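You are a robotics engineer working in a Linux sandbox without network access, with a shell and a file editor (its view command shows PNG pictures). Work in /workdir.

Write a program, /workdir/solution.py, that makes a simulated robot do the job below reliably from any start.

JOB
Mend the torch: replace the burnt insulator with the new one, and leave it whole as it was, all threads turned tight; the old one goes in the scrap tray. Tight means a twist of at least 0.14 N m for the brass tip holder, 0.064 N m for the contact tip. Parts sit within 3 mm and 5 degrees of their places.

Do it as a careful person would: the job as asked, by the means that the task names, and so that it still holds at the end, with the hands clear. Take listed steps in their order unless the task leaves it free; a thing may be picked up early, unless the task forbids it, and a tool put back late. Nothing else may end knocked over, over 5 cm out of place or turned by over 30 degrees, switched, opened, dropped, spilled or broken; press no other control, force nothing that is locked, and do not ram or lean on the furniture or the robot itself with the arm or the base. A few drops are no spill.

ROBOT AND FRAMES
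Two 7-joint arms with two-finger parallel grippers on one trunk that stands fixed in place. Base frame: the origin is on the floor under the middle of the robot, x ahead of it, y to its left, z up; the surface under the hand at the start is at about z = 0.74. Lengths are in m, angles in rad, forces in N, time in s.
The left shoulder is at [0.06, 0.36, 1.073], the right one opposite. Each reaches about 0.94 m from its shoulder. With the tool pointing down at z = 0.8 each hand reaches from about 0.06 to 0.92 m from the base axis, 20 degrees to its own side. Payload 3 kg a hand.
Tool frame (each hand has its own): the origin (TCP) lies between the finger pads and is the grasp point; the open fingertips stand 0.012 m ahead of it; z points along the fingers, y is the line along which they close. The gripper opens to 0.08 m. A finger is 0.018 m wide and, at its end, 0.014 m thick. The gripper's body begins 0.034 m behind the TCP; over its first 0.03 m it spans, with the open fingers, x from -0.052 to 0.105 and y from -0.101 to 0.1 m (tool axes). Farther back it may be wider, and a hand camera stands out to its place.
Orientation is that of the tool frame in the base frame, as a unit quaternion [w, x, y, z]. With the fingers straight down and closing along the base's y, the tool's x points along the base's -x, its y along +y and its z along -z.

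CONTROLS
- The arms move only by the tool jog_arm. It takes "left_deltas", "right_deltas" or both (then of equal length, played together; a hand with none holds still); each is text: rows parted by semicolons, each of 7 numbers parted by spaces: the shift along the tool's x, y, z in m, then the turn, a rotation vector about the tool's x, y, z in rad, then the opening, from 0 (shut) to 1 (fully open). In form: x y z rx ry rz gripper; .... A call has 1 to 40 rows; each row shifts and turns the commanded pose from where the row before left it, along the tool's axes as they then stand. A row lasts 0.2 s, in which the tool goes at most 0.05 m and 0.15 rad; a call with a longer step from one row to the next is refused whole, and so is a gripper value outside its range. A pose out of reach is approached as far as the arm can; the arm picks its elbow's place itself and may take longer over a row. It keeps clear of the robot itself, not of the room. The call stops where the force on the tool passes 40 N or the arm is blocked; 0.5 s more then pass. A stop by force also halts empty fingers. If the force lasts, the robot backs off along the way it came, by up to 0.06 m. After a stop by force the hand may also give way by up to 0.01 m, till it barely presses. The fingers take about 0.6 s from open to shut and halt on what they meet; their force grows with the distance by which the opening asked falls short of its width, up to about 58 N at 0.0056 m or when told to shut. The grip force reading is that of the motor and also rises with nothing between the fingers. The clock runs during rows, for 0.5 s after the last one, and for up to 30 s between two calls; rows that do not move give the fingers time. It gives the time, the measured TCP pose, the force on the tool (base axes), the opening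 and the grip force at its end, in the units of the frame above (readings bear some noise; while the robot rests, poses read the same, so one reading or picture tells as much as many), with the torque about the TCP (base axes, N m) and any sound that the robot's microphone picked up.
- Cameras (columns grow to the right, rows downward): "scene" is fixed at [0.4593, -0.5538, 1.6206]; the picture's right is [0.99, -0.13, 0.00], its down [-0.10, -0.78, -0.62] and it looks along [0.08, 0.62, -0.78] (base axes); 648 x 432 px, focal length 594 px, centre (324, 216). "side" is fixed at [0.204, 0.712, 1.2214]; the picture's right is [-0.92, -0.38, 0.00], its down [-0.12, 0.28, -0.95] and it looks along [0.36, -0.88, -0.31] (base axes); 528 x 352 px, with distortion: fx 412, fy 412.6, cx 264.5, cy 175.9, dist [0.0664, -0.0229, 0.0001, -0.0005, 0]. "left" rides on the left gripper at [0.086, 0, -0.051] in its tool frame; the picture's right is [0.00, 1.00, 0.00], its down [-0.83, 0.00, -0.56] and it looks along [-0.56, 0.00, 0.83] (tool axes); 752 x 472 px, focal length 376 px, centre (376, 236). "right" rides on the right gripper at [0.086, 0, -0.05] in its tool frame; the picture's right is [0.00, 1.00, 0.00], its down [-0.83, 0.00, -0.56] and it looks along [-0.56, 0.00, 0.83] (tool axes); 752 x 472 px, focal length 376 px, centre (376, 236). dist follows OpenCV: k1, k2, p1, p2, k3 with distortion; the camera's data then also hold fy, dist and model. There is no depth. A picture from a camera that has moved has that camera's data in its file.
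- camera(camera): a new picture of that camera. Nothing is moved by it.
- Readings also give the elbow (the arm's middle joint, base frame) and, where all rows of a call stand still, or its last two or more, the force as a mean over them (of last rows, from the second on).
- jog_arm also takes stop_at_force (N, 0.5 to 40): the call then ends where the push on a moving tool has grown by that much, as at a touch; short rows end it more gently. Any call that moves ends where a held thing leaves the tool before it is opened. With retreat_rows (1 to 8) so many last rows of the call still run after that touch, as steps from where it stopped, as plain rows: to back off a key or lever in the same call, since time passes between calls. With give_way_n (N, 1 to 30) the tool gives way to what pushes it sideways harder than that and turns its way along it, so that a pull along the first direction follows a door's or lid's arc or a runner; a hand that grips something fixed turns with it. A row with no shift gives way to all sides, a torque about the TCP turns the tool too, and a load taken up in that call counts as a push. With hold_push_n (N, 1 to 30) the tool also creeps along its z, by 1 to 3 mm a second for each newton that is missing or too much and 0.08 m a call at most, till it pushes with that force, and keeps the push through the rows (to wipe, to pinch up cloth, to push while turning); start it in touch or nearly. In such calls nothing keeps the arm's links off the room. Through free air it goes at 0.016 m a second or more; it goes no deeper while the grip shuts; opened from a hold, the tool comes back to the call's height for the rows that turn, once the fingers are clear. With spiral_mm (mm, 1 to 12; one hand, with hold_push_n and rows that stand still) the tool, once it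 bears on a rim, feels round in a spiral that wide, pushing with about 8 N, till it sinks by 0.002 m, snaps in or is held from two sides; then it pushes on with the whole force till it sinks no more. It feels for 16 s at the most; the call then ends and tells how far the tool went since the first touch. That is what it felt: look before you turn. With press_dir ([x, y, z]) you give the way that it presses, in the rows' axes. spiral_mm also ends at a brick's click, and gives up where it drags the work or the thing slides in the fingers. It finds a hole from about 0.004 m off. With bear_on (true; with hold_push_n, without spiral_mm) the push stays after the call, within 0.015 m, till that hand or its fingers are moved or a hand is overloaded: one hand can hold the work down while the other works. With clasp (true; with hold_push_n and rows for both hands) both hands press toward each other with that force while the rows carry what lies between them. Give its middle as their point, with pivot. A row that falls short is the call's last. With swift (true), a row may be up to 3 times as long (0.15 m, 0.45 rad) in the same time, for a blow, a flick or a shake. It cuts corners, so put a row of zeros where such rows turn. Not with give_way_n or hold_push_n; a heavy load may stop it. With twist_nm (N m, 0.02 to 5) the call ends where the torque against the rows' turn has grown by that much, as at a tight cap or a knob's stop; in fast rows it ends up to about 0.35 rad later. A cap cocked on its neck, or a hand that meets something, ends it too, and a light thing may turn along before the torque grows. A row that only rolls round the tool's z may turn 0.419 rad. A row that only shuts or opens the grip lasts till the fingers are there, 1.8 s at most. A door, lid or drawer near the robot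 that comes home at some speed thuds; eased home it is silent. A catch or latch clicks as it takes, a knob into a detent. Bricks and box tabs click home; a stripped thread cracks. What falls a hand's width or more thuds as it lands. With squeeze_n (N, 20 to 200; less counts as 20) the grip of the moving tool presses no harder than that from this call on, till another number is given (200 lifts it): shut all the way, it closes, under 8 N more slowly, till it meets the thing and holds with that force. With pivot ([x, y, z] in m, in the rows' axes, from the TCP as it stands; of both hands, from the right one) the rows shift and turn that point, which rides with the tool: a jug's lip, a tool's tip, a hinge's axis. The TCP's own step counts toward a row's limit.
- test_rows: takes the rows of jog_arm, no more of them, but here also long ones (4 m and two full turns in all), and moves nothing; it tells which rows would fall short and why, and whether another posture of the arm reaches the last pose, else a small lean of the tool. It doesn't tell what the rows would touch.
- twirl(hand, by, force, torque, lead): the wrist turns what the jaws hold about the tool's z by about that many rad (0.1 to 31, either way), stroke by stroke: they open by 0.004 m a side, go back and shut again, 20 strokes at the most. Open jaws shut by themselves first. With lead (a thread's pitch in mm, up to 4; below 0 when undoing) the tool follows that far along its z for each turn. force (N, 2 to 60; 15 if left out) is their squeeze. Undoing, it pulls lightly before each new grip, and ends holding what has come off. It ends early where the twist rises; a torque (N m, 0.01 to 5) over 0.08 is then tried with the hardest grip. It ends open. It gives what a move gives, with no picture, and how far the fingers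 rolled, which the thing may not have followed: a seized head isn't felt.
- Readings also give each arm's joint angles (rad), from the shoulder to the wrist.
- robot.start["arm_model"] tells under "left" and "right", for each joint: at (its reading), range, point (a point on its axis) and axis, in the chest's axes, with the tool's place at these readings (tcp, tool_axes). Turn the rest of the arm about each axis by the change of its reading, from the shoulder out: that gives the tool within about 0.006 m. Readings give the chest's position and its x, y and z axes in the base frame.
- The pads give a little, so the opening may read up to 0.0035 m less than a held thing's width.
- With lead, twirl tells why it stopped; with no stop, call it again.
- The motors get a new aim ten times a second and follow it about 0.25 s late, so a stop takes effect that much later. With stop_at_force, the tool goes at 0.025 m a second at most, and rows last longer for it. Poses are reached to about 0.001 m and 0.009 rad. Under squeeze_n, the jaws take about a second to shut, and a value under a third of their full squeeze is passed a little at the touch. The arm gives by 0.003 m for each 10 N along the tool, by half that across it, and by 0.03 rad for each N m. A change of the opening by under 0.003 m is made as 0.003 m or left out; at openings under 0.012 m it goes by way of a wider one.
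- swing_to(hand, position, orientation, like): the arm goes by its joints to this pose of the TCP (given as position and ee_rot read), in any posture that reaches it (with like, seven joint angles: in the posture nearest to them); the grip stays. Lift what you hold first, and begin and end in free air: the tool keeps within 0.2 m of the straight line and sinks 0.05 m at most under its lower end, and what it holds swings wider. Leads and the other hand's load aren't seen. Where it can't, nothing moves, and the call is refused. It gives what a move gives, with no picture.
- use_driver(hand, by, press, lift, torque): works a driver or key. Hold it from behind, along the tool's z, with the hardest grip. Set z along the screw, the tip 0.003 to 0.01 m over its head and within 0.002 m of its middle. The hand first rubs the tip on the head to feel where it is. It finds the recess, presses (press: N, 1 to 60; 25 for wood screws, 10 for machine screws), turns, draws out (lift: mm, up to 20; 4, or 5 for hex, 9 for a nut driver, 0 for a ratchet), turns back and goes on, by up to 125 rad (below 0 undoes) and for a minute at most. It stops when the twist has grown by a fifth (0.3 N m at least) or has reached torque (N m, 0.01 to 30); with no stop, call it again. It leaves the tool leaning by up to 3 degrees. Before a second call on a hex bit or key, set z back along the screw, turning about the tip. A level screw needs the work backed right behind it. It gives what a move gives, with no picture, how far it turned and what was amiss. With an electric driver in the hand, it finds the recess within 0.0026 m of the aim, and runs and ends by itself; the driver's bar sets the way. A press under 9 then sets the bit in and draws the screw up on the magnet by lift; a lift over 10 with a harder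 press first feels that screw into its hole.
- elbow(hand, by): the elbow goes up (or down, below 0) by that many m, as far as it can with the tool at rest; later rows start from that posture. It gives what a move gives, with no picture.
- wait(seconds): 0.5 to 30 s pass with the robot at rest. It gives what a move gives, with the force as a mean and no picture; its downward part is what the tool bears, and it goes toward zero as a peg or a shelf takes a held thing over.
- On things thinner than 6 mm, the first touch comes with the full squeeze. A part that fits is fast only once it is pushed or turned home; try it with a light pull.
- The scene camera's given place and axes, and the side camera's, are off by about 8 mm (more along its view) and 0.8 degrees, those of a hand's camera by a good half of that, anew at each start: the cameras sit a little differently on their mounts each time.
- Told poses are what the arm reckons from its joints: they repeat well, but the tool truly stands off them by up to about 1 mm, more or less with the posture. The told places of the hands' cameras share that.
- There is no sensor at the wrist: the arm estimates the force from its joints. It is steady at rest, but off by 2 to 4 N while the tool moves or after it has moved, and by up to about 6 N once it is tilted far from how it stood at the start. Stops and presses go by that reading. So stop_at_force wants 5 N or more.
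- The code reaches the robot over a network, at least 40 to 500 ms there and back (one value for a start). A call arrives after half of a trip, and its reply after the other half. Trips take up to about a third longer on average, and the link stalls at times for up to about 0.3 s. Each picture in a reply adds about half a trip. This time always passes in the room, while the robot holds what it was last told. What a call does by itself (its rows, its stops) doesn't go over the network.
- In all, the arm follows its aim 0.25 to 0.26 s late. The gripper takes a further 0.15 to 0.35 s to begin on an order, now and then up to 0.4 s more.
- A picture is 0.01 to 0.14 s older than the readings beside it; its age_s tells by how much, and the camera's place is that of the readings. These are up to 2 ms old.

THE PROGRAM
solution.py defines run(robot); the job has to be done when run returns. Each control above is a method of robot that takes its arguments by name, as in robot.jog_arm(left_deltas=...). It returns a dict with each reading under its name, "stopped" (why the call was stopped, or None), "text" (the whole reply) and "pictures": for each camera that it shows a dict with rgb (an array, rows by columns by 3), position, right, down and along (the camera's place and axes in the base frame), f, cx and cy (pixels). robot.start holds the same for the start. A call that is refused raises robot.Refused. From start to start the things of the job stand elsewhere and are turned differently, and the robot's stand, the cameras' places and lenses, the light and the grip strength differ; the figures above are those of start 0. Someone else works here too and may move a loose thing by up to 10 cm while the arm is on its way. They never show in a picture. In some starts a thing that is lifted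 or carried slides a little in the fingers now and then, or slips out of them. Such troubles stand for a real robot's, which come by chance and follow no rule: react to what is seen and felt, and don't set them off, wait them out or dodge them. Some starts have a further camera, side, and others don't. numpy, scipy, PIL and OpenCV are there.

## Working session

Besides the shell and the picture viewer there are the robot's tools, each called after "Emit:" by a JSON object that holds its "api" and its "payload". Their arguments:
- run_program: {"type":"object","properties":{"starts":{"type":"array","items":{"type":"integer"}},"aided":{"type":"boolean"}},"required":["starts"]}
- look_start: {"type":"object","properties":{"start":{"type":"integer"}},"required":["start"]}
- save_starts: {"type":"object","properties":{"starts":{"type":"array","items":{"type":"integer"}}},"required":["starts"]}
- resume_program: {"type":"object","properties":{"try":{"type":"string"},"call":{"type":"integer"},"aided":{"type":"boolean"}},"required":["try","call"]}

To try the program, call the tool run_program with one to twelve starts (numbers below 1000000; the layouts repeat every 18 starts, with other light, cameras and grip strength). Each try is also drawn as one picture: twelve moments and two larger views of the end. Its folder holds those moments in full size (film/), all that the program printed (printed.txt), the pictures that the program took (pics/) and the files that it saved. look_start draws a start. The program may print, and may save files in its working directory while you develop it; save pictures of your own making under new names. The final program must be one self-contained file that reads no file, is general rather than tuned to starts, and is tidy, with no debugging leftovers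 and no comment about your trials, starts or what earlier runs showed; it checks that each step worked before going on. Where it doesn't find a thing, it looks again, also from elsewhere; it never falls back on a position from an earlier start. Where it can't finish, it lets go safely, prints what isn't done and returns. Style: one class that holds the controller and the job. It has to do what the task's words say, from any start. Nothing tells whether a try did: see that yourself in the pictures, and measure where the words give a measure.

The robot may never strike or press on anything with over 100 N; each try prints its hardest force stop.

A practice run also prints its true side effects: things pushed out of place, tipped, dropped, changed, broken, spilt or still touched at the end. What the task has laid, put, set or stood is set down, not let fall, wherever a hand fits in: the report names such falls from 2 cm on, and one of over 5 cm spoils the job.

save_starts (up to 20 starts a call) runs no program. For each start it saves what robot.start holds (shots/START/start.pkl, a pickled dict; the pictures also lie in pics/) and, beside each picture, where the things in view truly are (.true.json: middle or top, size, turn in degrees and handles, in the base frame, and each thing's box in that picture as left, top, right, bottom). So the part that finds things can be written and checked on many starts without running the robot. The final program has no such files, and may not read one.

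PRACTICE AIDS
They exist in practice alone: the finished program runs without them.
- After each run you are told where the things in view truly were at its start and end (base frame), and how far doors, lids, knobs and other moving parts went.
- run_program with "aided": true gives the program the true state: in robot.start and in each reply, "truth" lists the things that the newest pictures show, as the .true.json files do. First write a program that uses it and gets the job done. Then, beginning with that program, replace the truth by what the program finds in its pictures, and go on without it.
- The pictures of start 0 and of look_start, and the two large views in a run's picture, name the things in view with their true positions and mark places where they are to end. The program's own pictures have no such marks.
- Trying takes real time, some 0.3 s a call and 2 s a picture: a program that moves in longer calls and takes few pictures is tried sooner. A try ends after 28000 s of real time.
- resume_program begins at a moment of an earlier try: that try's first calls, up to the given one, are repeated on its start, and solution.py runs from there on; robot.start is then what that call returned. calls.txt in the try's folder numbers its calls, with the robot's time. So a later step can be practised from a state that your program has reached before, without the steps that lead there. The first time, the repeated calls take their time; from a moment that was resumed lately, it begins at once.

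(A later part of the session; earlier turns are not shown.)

Emit:
{"api": "run_program", "payload": {"starts": [1,2,3,4,5,6,7,8,13,14,15,16], "aided": true}}

```text
start 1: the program ran to its end; ended at 118 s after 68 calls; force stops 0; side effects: none; picture: runs/017_start1/film.png
truly, at the start (base frame, m): new insulator middle [0.527, -0.018, 0.75], turned -104.0 degrees; steel nozzle ring middle [0.59, -0.1, 0.861], turned -90.0 degrees; contact tip middle [0.59, -0.1, 0.917], turned -90.0 degrees; gas nozzle middle [0.59, -0.1, 0.902], turned -90.0 degrees; burnt insulator middle [0.59, -0.1, 0.855], turned -90.0 degrees; torch scrap top [0.526, 0.153, 0.744], turned -80.0 degrees
truly, at the end (base frame, m): new insulator middle [0.527, -0.018, 0.75], turned -104.0 degrees; steel nozzle ring middle [0.59, -0.1, 0.861], turned -90.0 degrees; gas diffuser middle [0.59, -0.1, 0.874], turned -90.0 degrees; brass tip holder middle [0.604, -0.183, 0.761], turned 14.0 degrees; contact tip middle [0.613, -0.165, 0.751], turned 14.0 degrees; gas nozzle middle [0.59, -0.43, 0.786], turned -145.0 degrees; burnt insulator middle [0.59, -0.1, 0.855], turned -90.0 degrees; torch scrap top [0.526, 0.153, 0.744], turned -80.0 degrees; leaflet middle [0.843, -0.052, 0.873], turned -71.0 degrees; scrap tray middle [0.526, 0.153, 0.755], turned -80.0 degrees
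ROUGH [-0.0025 -0.0017  0.0039  0.0018 -0.0006 -0.0016  0.5898 -0.3199  1.5726  0.5895 -0.0995  0.5895 -0.0995 -0.0349]
FINE [-0.0024 -0.0014  0.0038  0.0028 -0.0008 -0.0013  0.5897 -0.32    1.5723  0.5896 -0.0999  0.5902 -0.0996 -0.002 ] [552. 415. 103.]
  [27 t=46] ['run', 'take_off', 'go'] ['heard: pop'] 
SET gas nozzle 0.0007000000000000339 [-0.      0.0007  0.0012  0.003  -0.0019] 0.22260000000000013
PULL 0.0045000000000000595 0.7
  [68 t=118] ['set_down', 'travel', 'go'] ['heard: thud'] stopped in row 12 (right hand): the held thing left the tool; the commanded pose is now th
Traceback (most recent call last):
  File "solution.py", line 1006, in run
    try: job.run()
         ~~~~~~~^^
  File "solution.py", line 969, in run
    self.set_down(np.r_[self.point_on(self.rack, part.peg), RACK_TOP], PEG_HEIGHT)
    ~~~~~~~~~~~~~^^^^^^^^^^^^^^^^^^^^^^^^^^^^^^^^^^^^^^^^^^^^^^^^^^^^^^^^^^^^^^^^^
  File "solution.py", line 790, in set_down
    self.travel(pose + [0, 0, guide + .008, 0, 0])
    ~~~~~~~~~~~^^^^^^^^^^^^^^^^^^^^^^^^^^^^^^^^^^^
  File "solution.py", line 156, in travel
    if not self.go(pose, z=z):
           ~~~~~~~^^^^^^^^^^^
  File "solution.py", line 117, in go
    self.jog(np.hstack([shifts, turns])[first:first + 40], **options)
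    ~~~~~~~~^^^^^^^^^^^^^^^^^^^^^^^^^^^^^^^^^^^^^^^^^^^^^^^^^^^^^^^^^
  File "solution.py", line 131, in jog
    raise RuntimeError(f"the {self.held.part.name} was lost")
RuntimeError: the tip holder was lost

calls 68 time 117.8 cpu 7.757655411 axis [ 0.5896 -0.0999] torch [ 0.5902 -0.0996 -0.002 ] rack [ 0.5897 -0.32    1.5723] mount {'left': array([0., 0., 0., 0., 0., 0.]), 'right': array([-0.0024, -0.0014,  0.0038,  0.0028, -0.0008, -0.0013])}

start 2: the program ran to its end; ended at 433 s after 262 calls; force stops 0; side effects: torch holder is still touched; picture: runs/017_start2/film.png
truly, at the start (base frame, m): new insulator middle [0.629, -0.068, 0.75], turned -157.0 degrees; steel nozzle ring middle [0.74, -0.15, 0.861], turned -90.0 degrees; contact tip middle [0.74, -0.15, 0.917], turned -90.0 degrees; gas nozzle middle [0.74, -0.15, 0.902], turned -90.0 degrees; burnt insulator middle [0.74, -0.15, 0.855], turned -90.0 degrees; torch scrap top [0.677, 0.144, 0.744], turned -112.0 degrees; scrap tray middle [0.677, 0.144, 0.755], turned -112.0 degrees
truly, at the end (base frame, m): new insulator middle [0.74, -0.15, 0.855], turned -157.0 degrees; steel nozzle ring middle [0.74, -0.15, 0.861], turned -90.0 degrees; gas diffuser middle [0.74, -0.15, 0.874], turned -90.0 degrees; brass tip holder middle [0.74, -0.15, 0.898], turned -38.0 degrees; contact tip middle [0.74, -0.15, 0.92], turned -38.0 degrees; gas nozzle middle [0.741, -0.48, 0.786], turned -136.0 degrees; burnt insulator middle [0.674, 0.145, 0.754], turned -101.0 degrees; torch scrap top [0.677, 0.144, 0.744], turned -112.0 degrees; scrap tray middle [0.677, 0.144, 0.755], turned -112.0 degrees; leaflet middle [1.066, -0.038, 0.873], turned -72.0 degrees
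rd: pop'] 
SET gas nozzle -0.0004999999999999449 [0.0003 0.0001 0.     0.003  0.0025] 0.22019999999999973
PULL 0.0039000000000000146 0.4
SET tip holder 0.0008000000000001339 [-0.0001 -0.0002  0.0013  0.0056 -0.0018] 0.04058755360569363
SET diffuser 0.00040000000000006697 [ 0.0001  0.0001  0.0009 -0.0018  0.    ] 0.02519999999999989
SET nozzle ring -0.00039999999999995595 [-0.0002  0.0007  0.0001  0.0041 -0.0009] 0.012599999999999945
SCRAP -0.00014244971214838476 [ 0.674   0.1448  0.7601  1.2    -0.15  ] 0.006086998489488867
COARSE [ 0.6299 -0.0692  0.74  ]
BORE [ 0.6292 -0.0688  0.0078] 60 0.46923740001698866
BORE [ 0.6292 -0.0688  0.0078] 59 0.38090180344946856
LOCATED new insulator [ 0.6292 -0.0688  0.74  ] [0. 0. 1.] 0.0006438129408375805
PLAN namespace(hand='right', pose=array([ 0.6292, -0.0688,  0.755 ,  1.4   ,  0.    ]), width=np.float64(0.027), gap=np.float64(0.039), plain=np.True_, merit=np.float64(0.007), clearance=np.float64(0.018000000000000016))
ON new insulator -9.999999999998899e-05 [-0.0002 -0.0001 -0.0001 -0.     -0.0002] [-0.3, 0.0, 3.8]
ON nozzle ring 0.0 [0.     0.0002 0.     0.0028 0.0002] [-0.9, 0.8, 1.2]
ON diffuser 0.00010000000000010001 [ 0.0001 -0.0001  0.0001 -0.     -0.0013] [-1.4, 0.5, 0.3]
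  [218 t=338] ['put_on', 'lower', 'go'] [] stopped in row 7 (right hand): the force on the tool changed by as much as was asked; the 
ON tip holder 0.001000000000000112 [0.0005 0.0003 0.0048 0.002  0.0015]
PULL 0.0 6.799999999999999
TWIRL tip holder axes: [[1.0, 0.0, 0.0], [0.0, 1.0, 0.0], [0.0, 0.0, 1.0]] fingers rolled: 1.501 strokes: 2
TIGHT tip holder [-0.05, 0.03, -0.03] 41.7
TWIRL contact tip axes: [[1.0, 0.0, 0.0], [0.0, 1.0, 0.0], [0.0, 0.0, 1.0]] fingers rolled: 1.501 strokes: 2
Traceback (most recent call last):
  File "solution.py", line 1006, in run
    try: job.run()
         ~~~~~~~^^
  File "solution.py", line 977, in run
    self.put_on()
    ~~~~~~~~~~~^^
  File "solution.py", line 914, in put_on
    self.tighten("contact tip", TIP_GRIP, TIP_WIDTH, TIP_TWIST)
    ~~~~~~~~~~~~^^^^^^^^^^^^^^^^^^^^^^^^^^^^^^^^^^^^^^^^^^^^^^^
  File "solution.py", line 896, in tighten
    raise RuntimeError(f"the {name} is not between the fingers")
RuntimeError: the contact tip is not between the fingers

calls 262 time 432.7 cpu 18.735562089 axis [ 0.7399 -0.1501] torch [ 0.7404 -0.15   -0.0007] rack [ 0.74   -0.37    1.5719] mount {'left': array([0., 0., 0., 0., 0., 0.]), 'right': array([-0.0025,  0.0008, -0.0021, -0.0003,  0.0032,  0.0005])}

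start 3: the program ran to its end; ended at 391 s after 228 calls; force stops 0; side effects: none; picture: runs/017_start3/film.png
truly, at the start (base frame, m): new insulator middle [0.677, -0.225, 0.75], turned -141.0 degrees; steel nozzle ring middle [0.64, -0.15, 0.861], turned -90.0 degrees; contact tip middle [0.64, -0.15, 0.917], turned -90.0 degrees; gas nozzle middle [0.64, -0.15, 0.902], turned -90.0 degrees; burnt insulator middle [0.64, -0.15, 0.855], turned -90.0 degrees; torch scrap top [0.661, 0.133, 0.744], turned 159.0 degrees
truly, at the end (base frame, m): new insulator middle [0.64, -0.15, 0.855], turned -132.0 degrees; steel nozzle ring middle [0.64, -0.15, 0.861], turned -89.0 degrees; gas diffuser middle [0.64, -0.15, 0.874], turned -90.0 degrees; brass tip holder middle [0.59, -0.329, 0.749], turned -5.0 degrees; contact tip middle [0.593, -0.308, 0.748], turned -5.0 degrees; gas nozzle middle [0.64, -0.48, 0.786], turned -138.0 degrees; burnt insulator middle [0.659, 0.132, 0.754], turned -93.0 degrees; torch scrap top [0.661, 0.133, 0.744], turned 159.0 degrees
07  1.4    -0.15  ] 0.017548565983061894
COARSE [ 0.6777 -0.2232  0.74  ]
BORE [ 0.6773 -0.2247  0.0078] 62 0.17619324368915304
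BORE [ 0.6773 -0.2247  0.0078] 64 0.18155130626846983
LOCATED new insulator [ 0.6773 -0.2247  0.74  ] [0. 0. 1.] 0.001084033971769491
PLAN namespace(hand='right', pose=array([ 0.6773, -0.2247,  0.7562,  1.3   , -0.15  ]), width=np.float64(0.027), gap=np.float64(0.039), plain=np.False_, merit=np.float64(0.0032205051344238065), clearance=np.float64(0.005970505134423806))
SET new insulator 0.0 [-0.      0.0002  0.0005  0.0017  0.004 ] 0.020338823235031223
COARSE [ 0.5208 -0.15    0.74  ]
BORE [ 0.52   -0.1499  0.0079] 64 0.16540191905251678
BORE [ 0.52   -0.1499  0.0079] 64 0.1235336762541211
LOCATED new insulator [ 0.52   -0.1499  0.74  ] [0. 0. 1.] 0.0007226327170837852
PLAN namespace(hand='right', pose=array([ 0.52  , -0.1499,  0.755 ,  1.    ,  0.    ]), width=np.float64(0.027), gap=np.float64(0.039), plain=np.True_, merit=np.float64(0.007), clearance=np.float64(0.018000000000000016))
ON new insulator -0.0007000000000000339 [ 0.0001 -0.0002 -0.0007 -0.0004  0.0041] [2.5, 0.6, 0.8]
ON nozzle ring 0.0 [ 0.0002 -0.      0.     -0.0032 -0.0028] [1.9, 1.1, 0.0]
ON diffuser -0.00029999999999996696 [-0.0002 -0.0001 -0.0003  0.0039 -0.0028] [1.6, 0.5, -0.2]
  [228 t=391] ['put_on', 'travel', 'go'] ['heard: thud'] stopped in row 3 (right hand): the held thing left the tool; the commanded pose is now the
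Traceback (most recent call last):
  File "solution.py", line 1006, in run
    try: job.run()
         ~~~~~~~^^
  File "solution.py", line 977, in run
    self.put_on()
    ~~~~~~~~~~~^^
  File "solution.py", line 906, in put_on
    self.travel([*pose[:2], pose[2] + TORCH_TOP + .015 - part.home, *pose[3:]])
    ~~~~~~~~~~~^^^^^^^^^^^^^^^^^^^^^^^^^^^^^^^^^^^^^^^^^^^^^^^^^^^^^^^^^^^^^^^^
  File "solution.py", line 156, in travel
    if not self.go(pose, z=z):
           ~~~~~~~^^^^^^^^^^^
  File "solution.py", line 117, in go
    self.jog(np.hstack([shifts, turns])[first:first + 40], **options)
    ~~~~~~~~^^^^^^^^^^^^^^^^^^^^^^^^^^^^^^^^^^^^^^^^^^^^^^^^^^^^^^^^^
  File "solution.py", line 131, in jog
    raise RuntimeError(f"the {self.held.part.name} was lost")
RuntimeError: the tip holder was lost

calls 228 time 390.7 cpu 23.207885878 axis [ 0.6401 -0.1495] torch [ 0.6407 -0.1493 -0.0026] rack [ 0.64   -0.3695  1.5699] mount {'left': array([0., 0., 0., 0., 0., 0.]), 'right': array([-0.0043, -0.0001, -0.0028, -0.0035,  0.0058, -0.0071])}

start 4: the program ran to its end; ended at 238 s after 144 calls; force stops 0; side effects: none; picture: runs/017_start4/film.png
truly, at the start (base frame, m): new insulator middle [0.694, -0.171, 0.758], turned -163.0 degrees; steel nozzle ring middle [0.59, -0.2, 0.861], turned -90.0 degrees; contact tip middle [0.59, -0.2, 0.917], turned -90.0 degrees; gas nozzle middle [0.59, -0.2, 0.902], turned -90.0 degrees; burnt insulator middle [0.59, -0.2, 0.855], turned -90.0 degrees; torch scrap top [0.524, 0.083, 0.744], turned -100.0 degrees
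truly, at the end (base frame, m): new insulator middle [0.694, -0.171, 0.758], turned -163.0 degrees; steel nozzle ring middle [0.591, -0.31, 0.757], turned -118.0 degrees; gas diffuser middle [0.59, -0.365, 0.761], turned -108.0 degrees; brass tip holder middle [0.59, -0.42, 0.764], turned -172.0 degrees; contact tip middle [0.59, -0.42, 0.786], turned -172.0 degrees; gas nozzle middle [0.591, -0.53, 0.786], turned -141.0 degrees; burnt insulator middle [0.525, 0.084, 0.754], turned -21.0 degrees; torch scrap top [0.524, 0.083, 0.744], turned -100.0 degrees; leaflet middle [0.901, -0.132, 0.873], turned -96.0 degrees; scrap tray middle [0.524, 0.083, 0.755], turned -100.0 degrees
ROUGH [ 0.0027 -0.0015  0.0048  0.0043 -0.0082 -0.0037  0.5905 -0.4196  1.5714  0.59   -0.1995  0.59   -0.1995 -0.0349]
FINE [ 0.0019 -0.0014  0.0047  0.0043 -0.0058 -0.0027  0.5905 -0.4196  1.5713  0.5904 -0.1998  0.591  -0.1994 -0.0008] [544. 446. 109.]
  [26 t=49] ['run', 'take_off', 'go'] ['heard: pop'] 
SET gas nozzle 1.1102230246251565e-16 [ 0.0004 -0.      0.0005  0.0011 -0.0024] 0.2123858237862968
PULL 0.0039000000000000146 0.5
SET tip holder 0.000500000000000056 [ 0.0003 -0.0002  0.001   0.0056 -0.0011] 0.040569868213126706
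SET diffuser 0.0007000000000000339 [-0.0003 -0.0005  0.0012 -0.0017  0.001 ] 0.02370351849743801
SET nozzle ring -9.999999999987796e-05 [ 0.0003 -0.0003  0.0004  0.0005 -0.0018] 0.013799999999999812
SCRAP 0.00029999999999996696 [0.5244 0.0843 0.7591 2.6    0.    ] 0.018397087503349834
LOCATED new insulator [ 0.6964 -0.1726  0.7609] [-0.3926  0.0447 -0.9186] 0.0014160171313312424
Traceback (most recent call last):
  File "solution.py", line 1006, in run
    try: job.run()
         ~~~~~~~^^
  File "solution.py", line 972, in run
    self.pick_up(NEW)
    ~~~~~~~~~~~~^^^^^
  File "solution.py", line 735, in pick_up
    plan = self.plan_grasp(part, place)
  File "solution.py", line 719, in plan_grasp
    raise RuntimeError(f"the {part.name} lies where neither hand can take it")
RuntimeError: the new insulator lies where neither hand can take it

calls 144 time 238.1 cpu 11.438946368 axis [ 0.5904 -0.1998] torch [ 0.591  -0.1994 -0.0008] rack [ 0.5905 -0.4196  1.5713] mount {'left': array([0., 0., 0., 0., 0., 0.]), 'right': array([ 0.0019, -0.0014,  0.0047,  0.0043, -0.0058, -0.0027])}

start 5: the program ran to its end; ended at 489 s after 284 calls; force stops 0; side effects: none; picture: runs/017_start5/film.png
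truly, at the start (base frame, m): new insulator middle [0.417, -0.139, 0.75], turned 39.0 degrees; steel nozzle ring middle [0.59, -0.2, 0.861], turned -90.0 degrees; contact tip middle [0.59, -0.2, 0.917], turned -90.0 degrees; gas nozzle middle [0.59, -0.2, 0.902], turned -90.0 degrees; burnt insulator middle [0.59, -0.2, 0.855], turned -90.0 degrees; torch scrap top [0.687, 0.05, 0.744], turned -47.0 degrees
truly, at the end (base frame, m): new insulator middle [0.59, -0.2, 0.855], turned 44.0 degrees; steel nozzle ring middle [0.589, -0.2, 0.861], turned -91.0 degrees; contact tip middle [0.59, -0.2, 0.917], turned -26.0 degrees; gas nozzle middle [0.59, -0.2, 0.901], turned -91.0 degrees; burnt insulator middle [0.684, 0.051, 0.754], turned -101.0 degrees; torch scrap top [0.687, 0.05, 0.744], turned -47.0 degrees
615343747087311
COARSE [ 0.4171 -0.1393  0.74  ]
BORE [ 0.4165 -0.1391  0.0078] 64 0.37294970608879774
BORE [ 0.4165 -0.1391  0.0078] 64 0.36775872578048496
LOCATED new insulator [ 0.4165 -0.1391  0.74  ] [0. 0. 1.] 0.0005843343414907305
PLAN namespace(hand='right', pose=array([ 0.4165, -0.1391,  0.755 ,  1.3   ,  0.    ]), width=np.float64(0.027), gap=np.float64(0.039), plain=np.True_, merit=np.float64(0.007), clearance=np.float64(0.018000000000000016))
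ON new insulator -0.00019999999999997797 [ 0.0004  0.0002 -0.0002  0.0029 -0.0013] [-2.0, 2.5, 2.8]
ON nozzle ring 0.000300000000000078 [-0.0001  0.0003  0.0003  0.0001  0.0013] [-1.3, 1.5, 0.0]
  [196 t=307] ['put_on', 'lower', 'go'] [] stopped in row 21 (right hand): the force on the tool changed by as much as was asked; the
ON diffuser -9.999999999998899e-05 [ 0.0004  0.     -0.0001 -0.0014  0.0015] [-3.6, 1.4, 2.3]
  [214 t=333] ['put_on', 'lower', 'go'] [] stopped in row 7 (right hand): the force on the tool changed by as much as was asked; the 
ON tip holder 0.0007000000000000339 [ 0.0003 -0.0002  0.0045 -0.0063 -0.0009]
PULL 0.0 8.0
  [237 t=396] ['run', 'run', 'put_on'] [] the twist at the wrist rose to the torque asked for
TWIRL tip holder gers rolled: 0.017 strokes: 2 stopped: the twist at the wrist rose to the torque asked for
TIGHT tip holder [-0.3, -0.14, 0.26] 58.0
  [246 t=422] ['run', 'run', 'put_on'] [] the twist at the wrist rose to the torque asked for
TWIRL contact tip gers rolled: 0.017 strokes: 2 stopped: the twist at the wrist rose to the torque asked for
TIGHT contact tip [-0.32, -0.14, 0.07] 57.9
TIGHT tip holder [-0.24, 0.08, 0.22] 58.1
  [273 t=472] ['put_on', 'lower', 'go'] [] stopped in row 40 (right hand): the force on the tool changed by as much as was asked; the
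  [274 t=474] ['put_on', 'lower', 'go'] [] stopped in row 9 (right hand): the force on the tool changed by as much as was asked; the 
  [275 t=475] ['put_on', 'lower', 'go'] [] stopped in row 4 (right hand): the force on the tool changed by as much as was asked; the 
ON gas nozzle 0.008400000000000074 [ 0.0004  0.0002  0.0084 -0.0027 -0.0031] [-0.3, 1.2, 0.4]
  [276 t=479] ['run', 'put_on', 'go'] ['heard: snap'] 
SNAP [ 0.0003  0.0003  0.     -0.0027 -0.0031] [-1.0, 3.4, 11.2]
calls 284 time 488.5 cpu 19.465450592 axis [ 0.5891 -0.2   ] torch [ 0.5895 -0.1998 -0.003 ] rack [ 0.5891 -0.4198  1.5713] mount {'left': array([0., 0., 0., 0., 0., 0.]), 'right': array([ 0.0002,  0.004 ,  0.0051, -0.0032,  0.0059, -0.0039])}

start 6: the program ran to its end; ended at 502 s after 279 calls; force stops 0; side effects: none; picture: runs/017_start6/film.png
truly, at the start (base frame, m): new insulator middle [0.589, -0.106, 0.75], turned 4.0 degrees; steel nozzle ring middle [0.64, -0.2, 0.861], turned -90.0 degrees; contact tip middle [0.64, -0.2, 0.917], turned -90.0 degrees; gas nozzle middle [0.64, -0.2, 0.902], turned -90.0 degrees; burnt insulator middle [0.64, -0.2, 0.855], turned -90.0 degrees; torch scrap top [0.714, 0.102, 0.744], turned -66.0 degrees; scrap tray middle [0.714, 0.102, 0.755], turned -66.0 degrees
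truly, at the end (base frame, m): new insulator middle [0.64, -0.2, 0.855], turned 7.0 degrees; steel nozzle ring middle [0.64, -0.2, 0.861], turned -92.0 degrees; contact tip middle [0.64, -0.2, 0.917], turned -27.0 degrees; gas nozzle middle [0.64, -0.2, 0.901], turned -91.0 degrees; burnt insulator middle [0.71, 0.1, 0.754], turned -123.0 degrees; torch scrap top [0.714, 0.102, 0.744], turned -66.0 degrees
T diffuser 0.0007000000000000339 [ 0.0004 -0.0004  0.0012  0.0028 -0.0034] 0.024277635496521403
SET nozzle ring 0.00029999999999996696 [-0.0005 -0.0003  0.0008 -0.0004 -0.0018] 0.010200000000000209
SCRAP 0.0004053207333357678 [ 0.7101  0.1017  0.7607  0.8    -0.15  ] 0.01598313397368094
COARSE [ 0.5889 -0.1046  0.74  ]
BORE [ 0.5887 -0.105   0.008 ] 64 0.38228759790198646
BORE [ 0.5887 -0.1049  0.008 ] 64 0.4001970682847077
LOCATED new insulator [ 0.5887 -0.1049  0.74  ] [0. 0. 1.] 0.0005231556225897404
PLAN namespace(hand='right', pose=array([ 0.5887, -0.1049,  0.755 ,  1.3   ,  0.    ]), width=np.float64(0.027), gap=np.float64(0.039), plain=np.True_, merit=np.float64(0.007), clearance=np.float64(0.018000000000000016))
ON new insulator 0.00010000000000010001 [ 0.0003 -0.0002  0.0001 -0.0023 -0.0028] [0.5, -0.3, 3.5]
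ON nozzle ring -0.00019999999999997797 [ 0.0002  0.     -0.0002 -0.0038 -0.0013] [0.5, 1.2, 0.6]
ON diffuser 0.000500000000000056 [ 0.0003 -0.0005  0.0005 -0.0023 -0.0028] [0.8, 0.0, 1.2]
  [209 t=341] ['put_on', 'lower', 'go'] [] stopped in row 7 (right hand): the force on the tool changed by as much as was asked; the 
ON tip holder 0.0006000000000000449 [ 0.0016 -0.0001  0.0044 -0.0015  0.0043]
PULL 0.0 5.8
  [232 t=408] ['run', 'run', 'put_on'] [] the twist at the wrist rose to the torque asked for
TWIRL tip holder ingers rolled: 0.0 strokes: 2 stopped: the twist at the wrist rose to the torque asked for
TIGHT tip holder [0.24, 0.2, 0.03] 59.4
  [241 t=434] ['run', 'run', 'put_on'] [] the twist at the wrist rose to the torque asked for
TWIRL contact tip gers rolled: 0.017 strokes: 2 stopped: the twist at the wrist rose to the torque asked for
TIGHT contact tip [-0.02, 0.12, -0.03] 58.8
TIGHT tip holder [-0.08, 0.08, 0.11] 59.4
  [269 t=485] ['put_on', 'lower', 'go'] [] stopped in row 4 (right hand): the force on the tool changed by as much as was asked; the 
  [270 t=487] ['put_on', 'lower', 'go'] [] stopped in row 4 (right hand): the force on the tool changed by as much as was asked; the 
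ON gas nozzle 0.015199999999999991 [ 0.0009  0.0003  0.0152 -0.0038  0.    ] [0.9, -0.6, 1.7]
  [271 t=492] ['run', 'put_on', 'go'] ['heard: snap'] 
SNAP [ 0.0008  0.0002 -0.0005 -0.0038  0.    ] [-2.1, -1.3, 12.2]
calls 279 time 501.7 cpu 19.498552933 axis [ 0.6395 -0.1993] torch [ 0.6401 -0.1992 -0.0005] rack [ 0.6396 -0.4195  1.5712] mount {'left': array([0., 0., 0., 0., 0., 0.]), 'right': array([-0.0013, -0.0037, -0.0007,  0.0032,  0.0046,  0.0104])}

start 7: the program ran to its end; ended at 451 s after 266 calls; force stops 0; side effects: none; picture: runs/017_start7/film.png
truly, at the start (base frame, m): new insulator middle [0.708, 0.0, 0.75], turned -71.0 degrees; steel nozzle ring middle [0.59, -0.15, 0.861], turned -90.0 degrees; contact tip middle [0.59, -0.15, 0.917], turned -90.0 degrees; gas nozzle middle [0.59, -0.15, 0.902], turned -90.0 degrees; burnt insulator middle [0.59, -0.15, 0.855], turned -90.0 degrees; torch scrap top [0.473, -0.043, 0.744], turned 155.0 degrees
truly, at the end (base frame, m): new insulator middle [0.59, -0.15, 0.855], turned 2.0 degrees; steel nozzle ring middle [0.59, -0.15, 0.861], turned -91.0 degrees; gas diffuser middle [0.59, -0.149, 0.874], turned -92.0 degrees; brass tip holder middle [0.59, -0.15, 0.895], turned -26.0 degrees; gas nozzle middle [0.73, -0.531, 0.786], turned -96.0 degrees; burnt insulator middle [0.473, -0.041, 0.754], turned -94.0 degrees; torch scrap top [0.473, -0.043, 0.744], turned 155.0 degrees
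7077 0.0007 0.74  ] [0. 0. 1.] 0.0007217069322377713
PLAN namespace(hand='right', pose=array([0.7077, 0.0007, 0.755 , 0.2   , 0.    ]), width=np.float64(0.027), gap=np.float64(0.039), plain=np.True_, merit=np.float64(0.007), clearance=np.float64(0.017739096138829236))
ON new insulator 0.000200000000000089 [-0.0002 -0.0002  0.0002 -0.0028  0.0012] [-0.7, -1.9, 2.8]
ON nozzle ring -0.00019999999999997797 [-0.0004  0.0003 -0.0002  0.      0.0013] [0.0, 0.6, 0.7]
ON diffuser -0.00019999999999997797 [ 0.0001 -0.0007 -0.0002 -0.0028  0.003 ] [0.4, -2.4, -0.5]
  [213 t=330] ['put_on', 'lower', 'go'] [] stopped in row 7 (right hand): the force on the tool changed by as much as was asked; the 
ON tip holder 0.000600000000000156 [ 0.0002 -0.0003  0.0044 -0.0007  0.0014]
PULL 0.0 9.4
  [236 t=392] ['run', 'run', 'put_on'] [] the twist at the wrist rose to the torque asked for
TWIRL tip holder gers rolled: 0.035 strokes: 2 stopped: the twist at the wrist rose to the torque asked for
TIGHT tip holder [0.14, -0.27, 0.09] 46.8
  [245 t=418] ['run', 'run', 'put_on'] [] the twist at the wrist rose to the torque asked for
TWIRL contact tip gers rolled: 0.035 strokes: 2 stopped: the twist at the wrist rose to the torque asked for
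TIGHT contact tip [0.03, -0.14, -0.03] 47.0
TIGHT tip holder [0.01, 0.15, 0.15] 47.1
  [266 t=451] ['put_on', 'travel', 'go'] ['heard: thud'] stopped in row 5 (right hand): the held thing left the tool; the commanded pose is now the
Traceback (most recent call last):
  File "solution.py", line 1006, in run
    try: job.run()
         ~~~~~~~^^
  File "solution.py", line 977, in run
    self.put_on()
    ~~~~~~~~~~~^^
  File "solution.py", line 906, in put_on
    self.travel([*pose[:2], pose[2] + TORCH_TOP + .015 - part.home, *pose[3:]])
    ~~~~~~~~~~~^^^^^^^^^^^^^^^^^^^^^^^^^^^^^^^^^^^^^^^^^^^^^^^^^^^^^^^^^^^^^^^^
  File "solution.py", line 153, in travel
    self.go(z=height)
    ~~~~~~~^^^^^^^^^^
  File "solution.py", line 117, in go
    self.jog(np.hstack([shifts, turns])[first:first + 40], **options)
    ~~~~~~~~^^^^^^^^^^^^^^^^^^^^^^^^^^^^^^^^^^^^^^^^^^^^^^^^^^^^^^^^^
  File "solution.py", line 131, in jog
    raise RuntimeError(f"the {self.held.part.name} was lost")
RuntimeError: the gas nozzle was lost

calls 266 time 451.4 cpu 17.189367454 axis [ 0.59  -0.149] torch [ 0.5905 -0.1484 -0.0007] rack [ 0.5901 -0.3686  1.5714] mount {'left': array([0., 0., 0., 0., 0., 0.]), 'right': array([-0.0022, -0.0012,  0.0055,  0.0049,  0.0024, -0.0042])}

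start 8: the program ran to its end; ended at 553 s after 288 calls; force stops 0; side effects: none; picture: runs/017_start8/film.png
truly, at the start (base frame, m): new insulator middle [0.48, -0.103, 0.75], turned -26.0 degrees; steel nozzle ring middle [0.64, -0.15, 0.861], turned -90.0 degrees; contact tip middle [0.64, -0.15, 0.917], turned -90.0 degrees; gas nozzle middle [0.64, -0.15, 0.902], turned -90.0 degrees; burnt insulator middle [0.64, -0.15, 0.855], turned -90.0 degrees; torch scrap top [0.551, 0.011, 0.744], turned -107.0 degrees; scrap tray middle [0.551, 0.011, 0.755], turned -107.0 degrees
truly, at the end (base frame, m): new insulator middle [0.64, -0.15, 0.855], turned -18.0 degrees; steel nozzle ring middle [0.64, -0.149, 0.861], turned -90.0 degrees; contact tip middle [0.64, -0.15, 0.917], turned -26.0 degrees; gas nozzle middle [0.64, -0.15, 0.902], turned -90.0 degrees; burnt insulator middle [0.549, 0.015, 0.754], turned -35.0 degrees; torch scrap top [0.551, 0.012, 0.744], turned -107.0 degrees
nd): the force on the tool changed by as much as was asked; the 
  [138 t=238] ['scrap', 'lower', 'go'] [] stopped in row 2 (right hand): the force on the tool changed by as much as was asked; the 
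SCRAP 0.0024000000000000687 [0.5499 0.0144 0.7592 2.4    0.    ] 0.01618405409007816
COARSE [ 0.4797 -0.1028  0.74  ]
BORE [ 0.4792 -0.1031  0.0079] 64 0.44340240745366777
BORE [ 0.4792 -0.1031  0.0079] 64 0.49318624231147046
LOCATED new insulator [ 0.4792 -0.1031  0.74  ] [0. 0. 1.] 0.0004707380392434322
PLAN namespace(hand='right', pose=array([ 0.4792, -0.1031,  0.755 ,  1.3   ,  0.    ]), width=np.float64(0.027), gap=np.float64(0.039), plain=np.True_, merit=np.float64(0.007), clearance=np.float64(0.018000000000000016))
ON new insulator -0.00019999999999997797 [ 0.0002  0.0001 -0.0002 -0.0021  0.0017] [-0.2, -0.7, -0.9]
ON nozzle ring 0.000200000000000089 [ 0.0001  0.0002  0.0002 -0.0049 -0.0026] [0.3, -1.6, -0.9]
ON diffuser 0.00019999999999997797 [ 0.0005 -0.      0.0002 -0.0021  0.0015] [-0.1, -1.1, 0.0]
  [216 t=381] ['put_on', 'lower', 'go'] [] stopped in row 7 (right hand): the force on the tool changed by as much as was asked; the 
ON tip holder 0.0007000000000000339 [ 0.0005 -0.0001  0.0045 -0.0038 -0.0005]
PULL 0.0 11.8
  [241 t=451] ['run', 'run', 'put_on'] [] the twist at the wrist rose to the torque asked for
TWIRL tip holder gers rolled: 0.017 strokes: 2 stopped: the twist at the wrist rose to the torque asked for
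TIGHT tip holder [0.22, 0.13, 0.23] 42.9
  [250 t=478] ['run', 'run', 'put_on'] [] the twist at the wrist rose to the torque asked for
TWIRL contact tip gers rolled: 0.035 strokes: 2 stopped: the twist at the wrist rose to the torque asked for
TIGHT contact tip [0.1, 0.14, 0.16] 43.5
TIGHT tip holder [0.08, 0.02, 0.38] 43.3
  [278 t=536] ['put_on', 'lower', 'go'] [] stopped in row 9 (right hand): the force on the tool changed by as much as was asked; the 
  [279 t=537] ['put_on', 'lower', 'go'] [] stopped in row 3 (right hand): the force on the tool changed by as much as was asked; the 
ON gas nozzle 0.008200000000000096 [ 0.0004  0.      0.0082 -0.0036 -0.0041] [-0.8, -0.7, -0.4]
  [280 t=541] ['run', 'put_on', 'go'] ['heard: snap'] 
SNAP [ 0.0008 -0.0002  0.0007 -0.0036 -0.0045] [-0.2, 1.6, 5.1]
calls 288 time 553.2 cpu 19.255873454 axis [ 0.6395 -0.1495] torch [ 0.6398 -0.1488 -0.0008] rack [ 0.6395 -0.3689  1.5716] mount {'left': array([0., 0., 0., 0., 0., 0.]), 'right': array([ 0.0006,  0.0015,  0.0036, -0.001 , -0.005 ,  0.007 ])}

start 13: the program ran to its end; ended at 493 s after 278 calls; force stops 0; side effects: none; picture: runs/017_start13/film.png
truly, at the start (base frame, m): new insulator middle [0.56, 0.028, 0.75], turned 100.0 degrees; steel nozzle ring middle [0.64, -0.1, 0.861], turned -90.0 degrees; contact tip middle [0.64, -0.1, 0.917], turned -90.0 degrees; gas nozzle middle [0.64, -0.1, 0.902], turned -90.0 degrees; burnt insulator middle [0.64, -0.1, 0.855], turned -90.0 degrees; torch scrap top [0.613, 0.186, 0.744], turned -82.0 degrees; scrap tray middle [0.613, 0.186, 0.755], turned -82.0 degrees
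truly, at the end (base frame, m): new insulator middle [0.641, -0.1, 0.855], turned 106.0 degrees; steel nozzle ring middle [0.641, -0.1, 0.861], turned -91.0 degrees; contact tip middle [0.64, -0.1, 0.917], turned -27.0 degrees; gas nozzle middle [0.641, -0.1, 0.901], turned -90.0 degrees; burnt insulator middle [0.611, 0.185, 0.754], turned -154.0 degrees; torch scrap top [0.613, 0.186, 0.744], turned -82.0 degrees
01 0.0003 0.0008 0.003  0.0018] 0.04064421211959636
SET diffuser 0.0 [ 0.0001 -0.0002  0.0005  0.0011  0.    ] 0.022800000000000153
SET nozzle ring -0.0006999999999999229 [ 0.0003  0.0002 -0.0002 -0.0011  0.0018] 0.013199999999999878
SCRAP 7.386982988999424e-05 [ 0.6103  0.1855  0.7598  0.4    -0.15  ] 0.015695604255691054
COARSE [0.5603 0.0286 0.74  ]
BORE [0.5598 0.0283 0.0078] 64 0.3698629121001702
BORE [0.5598 0.0284 0.0078] 64 0.34103026508355466
LOCATED new insulator [0.5598 0.0284 0.74  ] [0. 0. 1.] 0.0003705972745996885
PLAN namespace(hand='right', pose=array([0.5598, 0.0284, 0.755 , 1.4   , 0.    ]), width=np.float64(0.027), gap=np.float64(0.039), plain=np.True_, merit=np.float64(0.007), clearance=np.float64(0.018000000000000016))
  [154 t=254] ['put_on', 'lower', 'go'] [] stopped in row 35 (right hand): the force on the tool changed by as much as was asked; the
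ON new insulator -0.00019999999999997797 [ 0.0001 -0.0001 -0.0002  0.0011  0.0001] [1.1, 1.6, 1.5]
ON nozzle ring 0.0 [ 0.0004 -0.0001  0.     -0.0045  0.0001] [-1.3, 0.2, 0.9]
ON diffuser -0.00040000000000006697 [ 0.0001 -0.     -0.0004  0.0011  0.0014] [0.5, 1.1, 1.2]
ON tip holder 0.000700000000000145 [-0.0006 -0.0003  0.0045  0.0002  0.0019]
PULL 0.0 5.2
  [231 t=400] ['run', 'run', 'put_on'] [] the twist at the wrist rose to the torque asked for
TWIRL tip holder gers rolled: 0.035 strokes: 2 stopped: the twist at the wrist rose to the torque asked for
TIGHT tip holder [0.11, 0.16, 0.11] 56.9
  [240 t=426] ['run', 'run', 'put_on'] [] the twist at the wrist rose to the torque asked for
TWIRL contact tip gers rolled: 0.017 strokes: 2 stopped: the twist at the wrist rose to the torque asked for
TIGHT contact tip [-0.15, 0.13, 0.09] 57.3
TIGHT tip holder [0.01, 0.19, 0.06] 57.0
  [268 t=478] ['put_on', 'lower', 'go'] [] stopped in row 8 (right hand): the force on the tool changed by as much as was asked; the 
  [269 t=479] ['put_on', 'lower', 'go'] [] stopped in row 4 (right hand): the force on the tool changed by as much as was asked; the 
ON gas nozzle 0.008499999999999952 [ 0.0005  0.0003  0.0085 -0.0032  0.0028] [0.2, 2.0, 0.6]
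  [270 t=482] ['run', 'put_on', 'go'] ['heard: snap'] 
SNAP [ 0.0007  0.0001 -0.0002 -0.0032  0.0014] [-0.6, -1.1, 9.1]
calls 278 time 492.6 cpu 18.584657463 axis [ 0.6402 -0.0998] torch [ 0.6406 -0.1    -0.0026] rack [ 0.6401 -0.32    1.5708] mount {'left': array([0., 0., 0., 0., 0., 0.]), 'right': array([ 0.0013,  0.0033, -0.0004, -0.0002, -0.0047, -0.0033])}

start 14: the program ran to its end; ended at 449 s after 267 calls; force stops 0; side effects: none; picture: runs/017_start14/film.png
truly, at the start (base frame, m): new insulator middle [0.646, -0.101, 0.75], turned -54.0 degrees; steel nozzle ring middle [0.69, -0.2, 0.861], turned -90.0 degrees; contact tip middle [0.69, -0.2, 0.917], turned -90.0 degrees; gas nozzle middle [0.69, -0.2, 0.902], turned -90.0 degrees; burnt insulator middle [0.69, -0.2, 0.855], turned -90.0 degrees; torch scrap top [0.571, 0.04, 0.744], turned -55.0 degrees; scrap tray middle [0.571, 0.04, 0.755], turned -55.0 degrees
truly, at the end (base frame, m): new insulator middle [0.69, -0.199, 0.855], turned -60.0 degrees; steel nozzle ring middle [0.689, -0.2, 0.861], turned -94.0 degrees; gas diffuser middle [0.69, -0.2, 0.874], turned -93.0 degrees; brass tip holder middle [0.69, -0.2, 0.895], turned -28.0 degrees; contact tip middle [0.69, -0.2, 0.917], turned -28.0 degrees; gas nozzle middle [0.747, -0.586, 0.776], turned -129.0 degrees; burnt insulator middle [0.57, 0.04, 0.754], turned -114.0 degrees; torch scrap top [0.571, 0.04, 0.744], turned -55.0 degrees
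 ]), width=np.float64(0.027), gap=np.float64(0.039), plain=np.True_, merit=np.float64(0.007), clearance=np.float64(0.017608546070385696))
  [159 t=246] ['put_on', 'lower', 'go'] [] stopped in row 35 (right hand): the force on the tool changed by as much as was asked; the
  [160 t=247] ['put_on', 'lower', 'go'] [] stopped in row 3 (right hand): the force on the tool changed by as much as was asked; the 
ON new insulator 0.0030000000000000027 [ 0.0001 -0.0002  0.003   0.0014 -0.0028] [1.1, 0.0, 2.4]
ON nozzle ring -0.00019999999999997797 [ 0.0001 -0.0004 -0.0002 -0.0015 -0.0031] [0.3, -0.2, 3.6]
ON diffuser 0.000200000000000089 [ 0.0001  0.0002  0.0002 -0.0015 -0.0031] [0.9, 0.1, 2.1]
ON tip holder 0.0006000000000000449 [ 0.0002 -0.0006  0.0044  0.0028  0.0015]
PULL 0.0 9.0
  [237 t=389] ['run', 'run', 'put_on'] [] the twist at the wrist rose to the torque asked for
TWIRL tip holder ingers rolled: 0.0 strokes: 2 stopped: the twist at the wrist rose to the torque asked for
TIGHT tip holder [-0.01, 0.14, 0.43] 53.7
  [246 t=414] ['run', 'run', 'put_on'] [] the twist at the wrist rose to the torque asked for
TWIRL contact tip gers rolled: 0.017 strokes: 2 stopped: the twist at the wrist rose to the torque asked for
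TIGHT contact tip [-0.11, 0.16, 0.09] 53.6
TIGHT tip holder [0.11, 0.16, 0.28] 53.7
  [267 t=449] ['put_on', 'travel', 'go'] ['heard: thud'] stopped in row 5 (right hand): the held thing left the tool; the commanded pose is now the
Traceback (most recent call last):
  File "solution.py", line 1006, in run
    try: job.run()
         ~~~~~~~^^
  File "solution.py", line 977, in run
    self.put_on()
    ~~~~~~~~~~~^^
  File "solution.py", line 906, in put_on
    self.travel([*pose[:2], pose[2] + TORCH_TOP + .015 - part.home, *pose[3:]])
    ~~~~~~~~~~~^^^^^^^^^^^^^^^^^^^^^^^^^^^^^^^^^^^^^^^^^^^^^^^^^^^^^^^^^^^^^^^^
  File "solution.py", line 153, in travel
    self.go(z=height)
    ~~~~~~~^^^^^^^^^^
  File "solution.py", line 117, in go
    self.jog(np.hstack([shifts, turns])[first:first + 40], **options)
    ~~~~~~~~^^^^^^^^^^^^^^^^^^^^^^^^^^^^^^^^^^^^^^^^^^^^^^^^^^^^^^^^^
  File "solution.py", line 131, in jog
    raise RuntimeError(f"the {self.held.part.name} was lost")
RuntimeError: the gas nozzle was lost

calls 267 time 448.8 cpu 18.974465615 axis [ 0.6899 -0.1994] torch [ 0.6905 -0.1996  0.0006] rack [ 0.6901 -0.4196  1.5718] mount {'left': array([0., 0., 0., 0., 0., 0.]), 'right': array([ 0.0023, -0.0023,  0.0049, -0.0008,  0.0061, -0.    ])}

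start 15: the program ran to its end; ended at 355 s after 217 calls; force stops 0; side effects: none; picture: runs/017_start15/film.png
truly, at the start (base frame, m): new insulator middle [0.545, 0.022, 0.75], turned -72.0 degrees; steel nozzle ring middle [0.59, -0.15, 0.861], turned -90.0 degrees; contact tip middle [0.59, -0.15, 0.917], turned -90.0 degrees; gas nozzle middle [0.59, -0.15, 0.902], turned -90.0 degrees; burnt insulator middle [0.59, -0.15, 0.855], turned -90.0 degrees; torch scrap top [0.531, 0.128, 0.744], turned -79.0 degrees; scrap tray middle [0.531, 0.128, 0.755], turned -79.0 degrees
truly, at the end (base frame, m): new insulator middle [0.59, -0.15, 0.855], turned -74.0 degrees; steel nozzle ring middle [0.59, -0.15, 0.861], turned -89.0 degrees; gas diffuser middle [0.59, -0.15, 0.874], turned -90.0 degrees; brass tip holder middle [0.59, -0.259, 0.771], turned -90.0 degrees; contact tip middle [0.59, -0.259, 0.793], turned -90.0 degrees; gas nozzle middle [0.588, -0.48, 0.786], turned -140.0 degrees; burnt insulator middle [0.531, 0.129, 0.754], turned -140.0 degrees; torch scrap top [0.531, 0.128, 0.744], turned -79.0 degrees; leaflet middle [0.897, -0.019, 0.873], turned -95.0 degrees; scrap tray middle [0.531, 0.128, 0.755], turned -79.0 degrees
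zle ring -9.999999999987796e-05 [-0.0002 -0.0003  0.0004 -0.0011 -0.0018] 0.008399999999999741
SCRAP 0.00029999999999996696 [0.5304 0.1296 0.7592 0.6    0.    ] 0.017565526805663506
COARSE [0.5456 0.0226 0.74  ]
BORE [0.5451 0.022  0.0079] 64 0.17433872994778166
BORE [0.5451 0.022  0.0079] 64 0.19727229680746727
LOCATED new insulator [0.5451 0.022  0.74  ] [0. 0. 1.] 0.0006021768292390068
PLAN namespace(hand='right', pose=array([0.5451, 0.022 , 0.755 , 1.5   , 0.    ]), width=np.float64(0.027), gap=np.float64(0.039), plain=np.True_, merit=np.float64(0.007), clearance=np.float64(0.011796795145479749))
ON new insulator -0.0005999999999999339 [-0.0002  0.0001 -0.0006 -0.0042  0.0013] [0.4, 2.1, 1.7]
  [176 t=295] ['put_on', 'lower', 'go'] [] stopped in row 27 (right hand): the force on the tool changed by as much as was asked; the
  [178 t=298] ['put_on', 'lower', 'go'] [] stopped in row 2 (right hand): the force on the tool changed by as much as was asked; the 
ON nozzle ring 0.0020999999999999908 [-0.0002 -0.0002  0.0021 -0.0014  0.0001] [0.5, -0.1, 2.3]
  [196 t=325] ['put_on', 'lower', 'go'] [] stopped in row 21 (right hand): the force on the tool changed by as much as was asked; the
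ON diffuser 0.0010000000000000009 [ 0.0003  0.0005  0.001  -0.0028 -0.0016] [-0.6, 1.1, 18.8]
  [217 t=355] ['put_on', 'travel', 'go'] ['heard: thud'] stopped in row 13 (right hand): the held thing left the tool; the commanded pose is now th
Traceback (most recent call last):
  File "solution.py", line 1006, in run
    try: job.run()
         ~~~~~~~^^
  File "solution.py", line 977, in run
    self.put_on()
    ~~~~~~~~~~~^^
  File "solution.py", line 906, in put_on
    self.travel([*pose[:2], pose[2] + TORCH_TOP + .015 - part.home, *pose[3:]])
    ~~~~~~~~~~~^^^^^^^^^^^^^^^^^^^^^^^^^^^^^^^^^^^^^^^^^^^^^^^^^^^^^^^^^^^^^^^^
  File "solution.py", line 156, in travel
    if not self.go(pose, z=z):
           ~~~~~~~^^^^^^^^^^^
  File "solution.py", line 117, in go
    self.jog(np.hstack([shifts, turns])[first:first + 40], **options)
    ~~~~~~~~^^^^^^^^^^^^^^^^^^^^^^^^^^^^^^^^^^^^^^^^^^^^^^^^^^^^^^^^^
  File "solution.py", line 131, in jog
    raise RuntimeError(f"the {self.held.part.name} was lost")
RuntimeError: the tip holder was lost

calls 217 time 354.9 cpu 17.41881814 axis [ 0.5897 -0.15  ] torch [ 0.5904 -0.1497 -0.0012] rack [ 0.5898 -0.3699  1.5708] mount {'left': array([0., 0., 0., 0., 0., 0.]), 'right': array([ 0.0025,  0.0002, -0.0054,  0.0087,  0.0054, -0.0122])}

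start 16: the program ran to its end; ended at 566 s after 281 calls; force stops 0; side effects: none; picture: runs/017_start16/film.png
truly, at the start (base frame, m): new insulator middle [0.488, -0.111, 0.75], turned -156.0 degrees; steel nozzle ring middle [0.59, -0.2, 0.861], turned -90.0 degrees; contact tip middle [0.59, -0.2, 0.917], turned -90.0 degrees; gas nozzle middle [0.59, -0.2, 0.902], turned -90.0 degrees; burnt insulator middle [0.59, -0.2, 0.855], turned -90.0 degrees; torch scrap top [0.517, 0.018, 0.744], turned -109.0 degrees; leaflet middle [0.909, -0.074, 0.873], turned -86.0 degrees; scrap tray middle [0.517, 0.018, 0.755], turned -109.0 degrees
truly, at the end (base frame, m): new insulator middle [0.59, -0.2, 0.855], turned -148.0 degrees; steel nozzle ring middle [0.59, -0.199, 0.861], turned -90.0 degrees; contact tip middle [0.59, -0.2, 0.917], turned -28.0 degrees; gas nozzle middle [0.591, -0.2, 0.901], turned -90.0 degrees; burnt insulator middle [0.518, 0.02, 0.754], turned -36.0 degrees; torch scrap top [0.517, 0.018, 0.744], turned -109.0 degrees
d='right', pose=array([ 0.4885, -0.1104,  0.755 ,  1.3   ,  0.    ]), width=np.float64(0.027), gap=np.float64(0.039), plain=np.True_, merit=np.float64(0.007), clearance=np.float64(0.017555661060965504))
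ON new insulator 0.0004999999999999449 [ 0.     -0.0002  0.0005 -0.0017 -0.0031] [-0.2, 0.0, 5.4]
  [173 t=328] ['put_on', 'lower', 'go'] [] stopped in row 25 (right hand): the force on the tool changed by as much as was asked; the
  [174 t=329] ['put_on', 'lower', 'go'] [] stopped in row 4 (right hand): the force on the tool changed by as much as was asked; the 
ON nozzle ring 0.008199999999999985 [0.0002 0.0004 0.0082 0.0011 0.0013] [0.3, 1.5, 0.4]
ON diffuser -0.00029999999999996696 [ 0.0002 -0.0003 -0.0003  0.0039 -0.0015] [1.2, 0.3, 0.6]
  [210 t=392] ['put_on', 'lower', 'go'] [] stopped in row 7 (right hand): the force on the tool changed by as much as was asked; the 
ON tip holder 0.0006000000000000449 [-0.0002 -0.0006  0.0044  0.0021 -0.0019]
PULL 0.0 11.3
  [233 t=461] ['run', 'run', 'put_on'] [] the twist at the wrist rose to the torque asked for
TWIRL tip holder gers rolled: 0.035 strokes: 2 stopped: the twist at the wrist rose to the torque asked for
TIGHT tip holder [0.21, -0.13, 0.2] 41.8
  [242 t=489] ['run', 'run', 'put_on'] [] the twist at the wrist rose to the torque asked for
TWIRL contact tip gers rolled: 0.017 strokes: 2 stopped: the twist at the wrist rose to the torque asked for
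TIGHT contact tip [0.19, 0.0, 0.15] 42.0
TIGHT tip holder [0.03, 0.04, 0.25] 41.9
  [269 t=545] ['put_on', 'lower', 'go'] [] stopped in row 39 (right hand): the force on the tool changed by as much as was asked; the
  [270 t=547] ['put_on', 'lower', 'go'] [] stopped in row 6 (right hand): the force on the tool changed by as much as was asked; the 
  [271 t=549] ['put_on', 'lower', 'go'] [] stopped in row 7 (right hand): the force on the tool changed by as much as was asked; the 
  [272 t=551] ['put_on', 'lower', 'go'] [] stopped in row 4 (right hand): the force on the tool changed by as much as was asked; the 
ON gas nozzle 0.009300000000000086 [ 0.0007 -0.0006  0.0093 -0.0045 -0.0013] [1.2, 0.2, 1.7]
  [273 t=555] ['run', 'put_on', 'go'] ['heard: snap'] 
SNAP [ 0.0006 -0.0005  0.0002 -0.0045 -0.0028] [-0.5, -1.5, 13.3]
calls 281 time 566.1 cpu 19.744249123 axis [ 0.5901 -0.1986] torch [ 0.5909 -0.1987  0.0006] rack [ 0.5906 -0.4189  1.5722] mount {'left': array([0., 0., 0., 0., 0., 0.]), 'right': array([ 0.001 ,  0.0002,  0.0018,  0.0047, -0.0046, -0.0002])}
```

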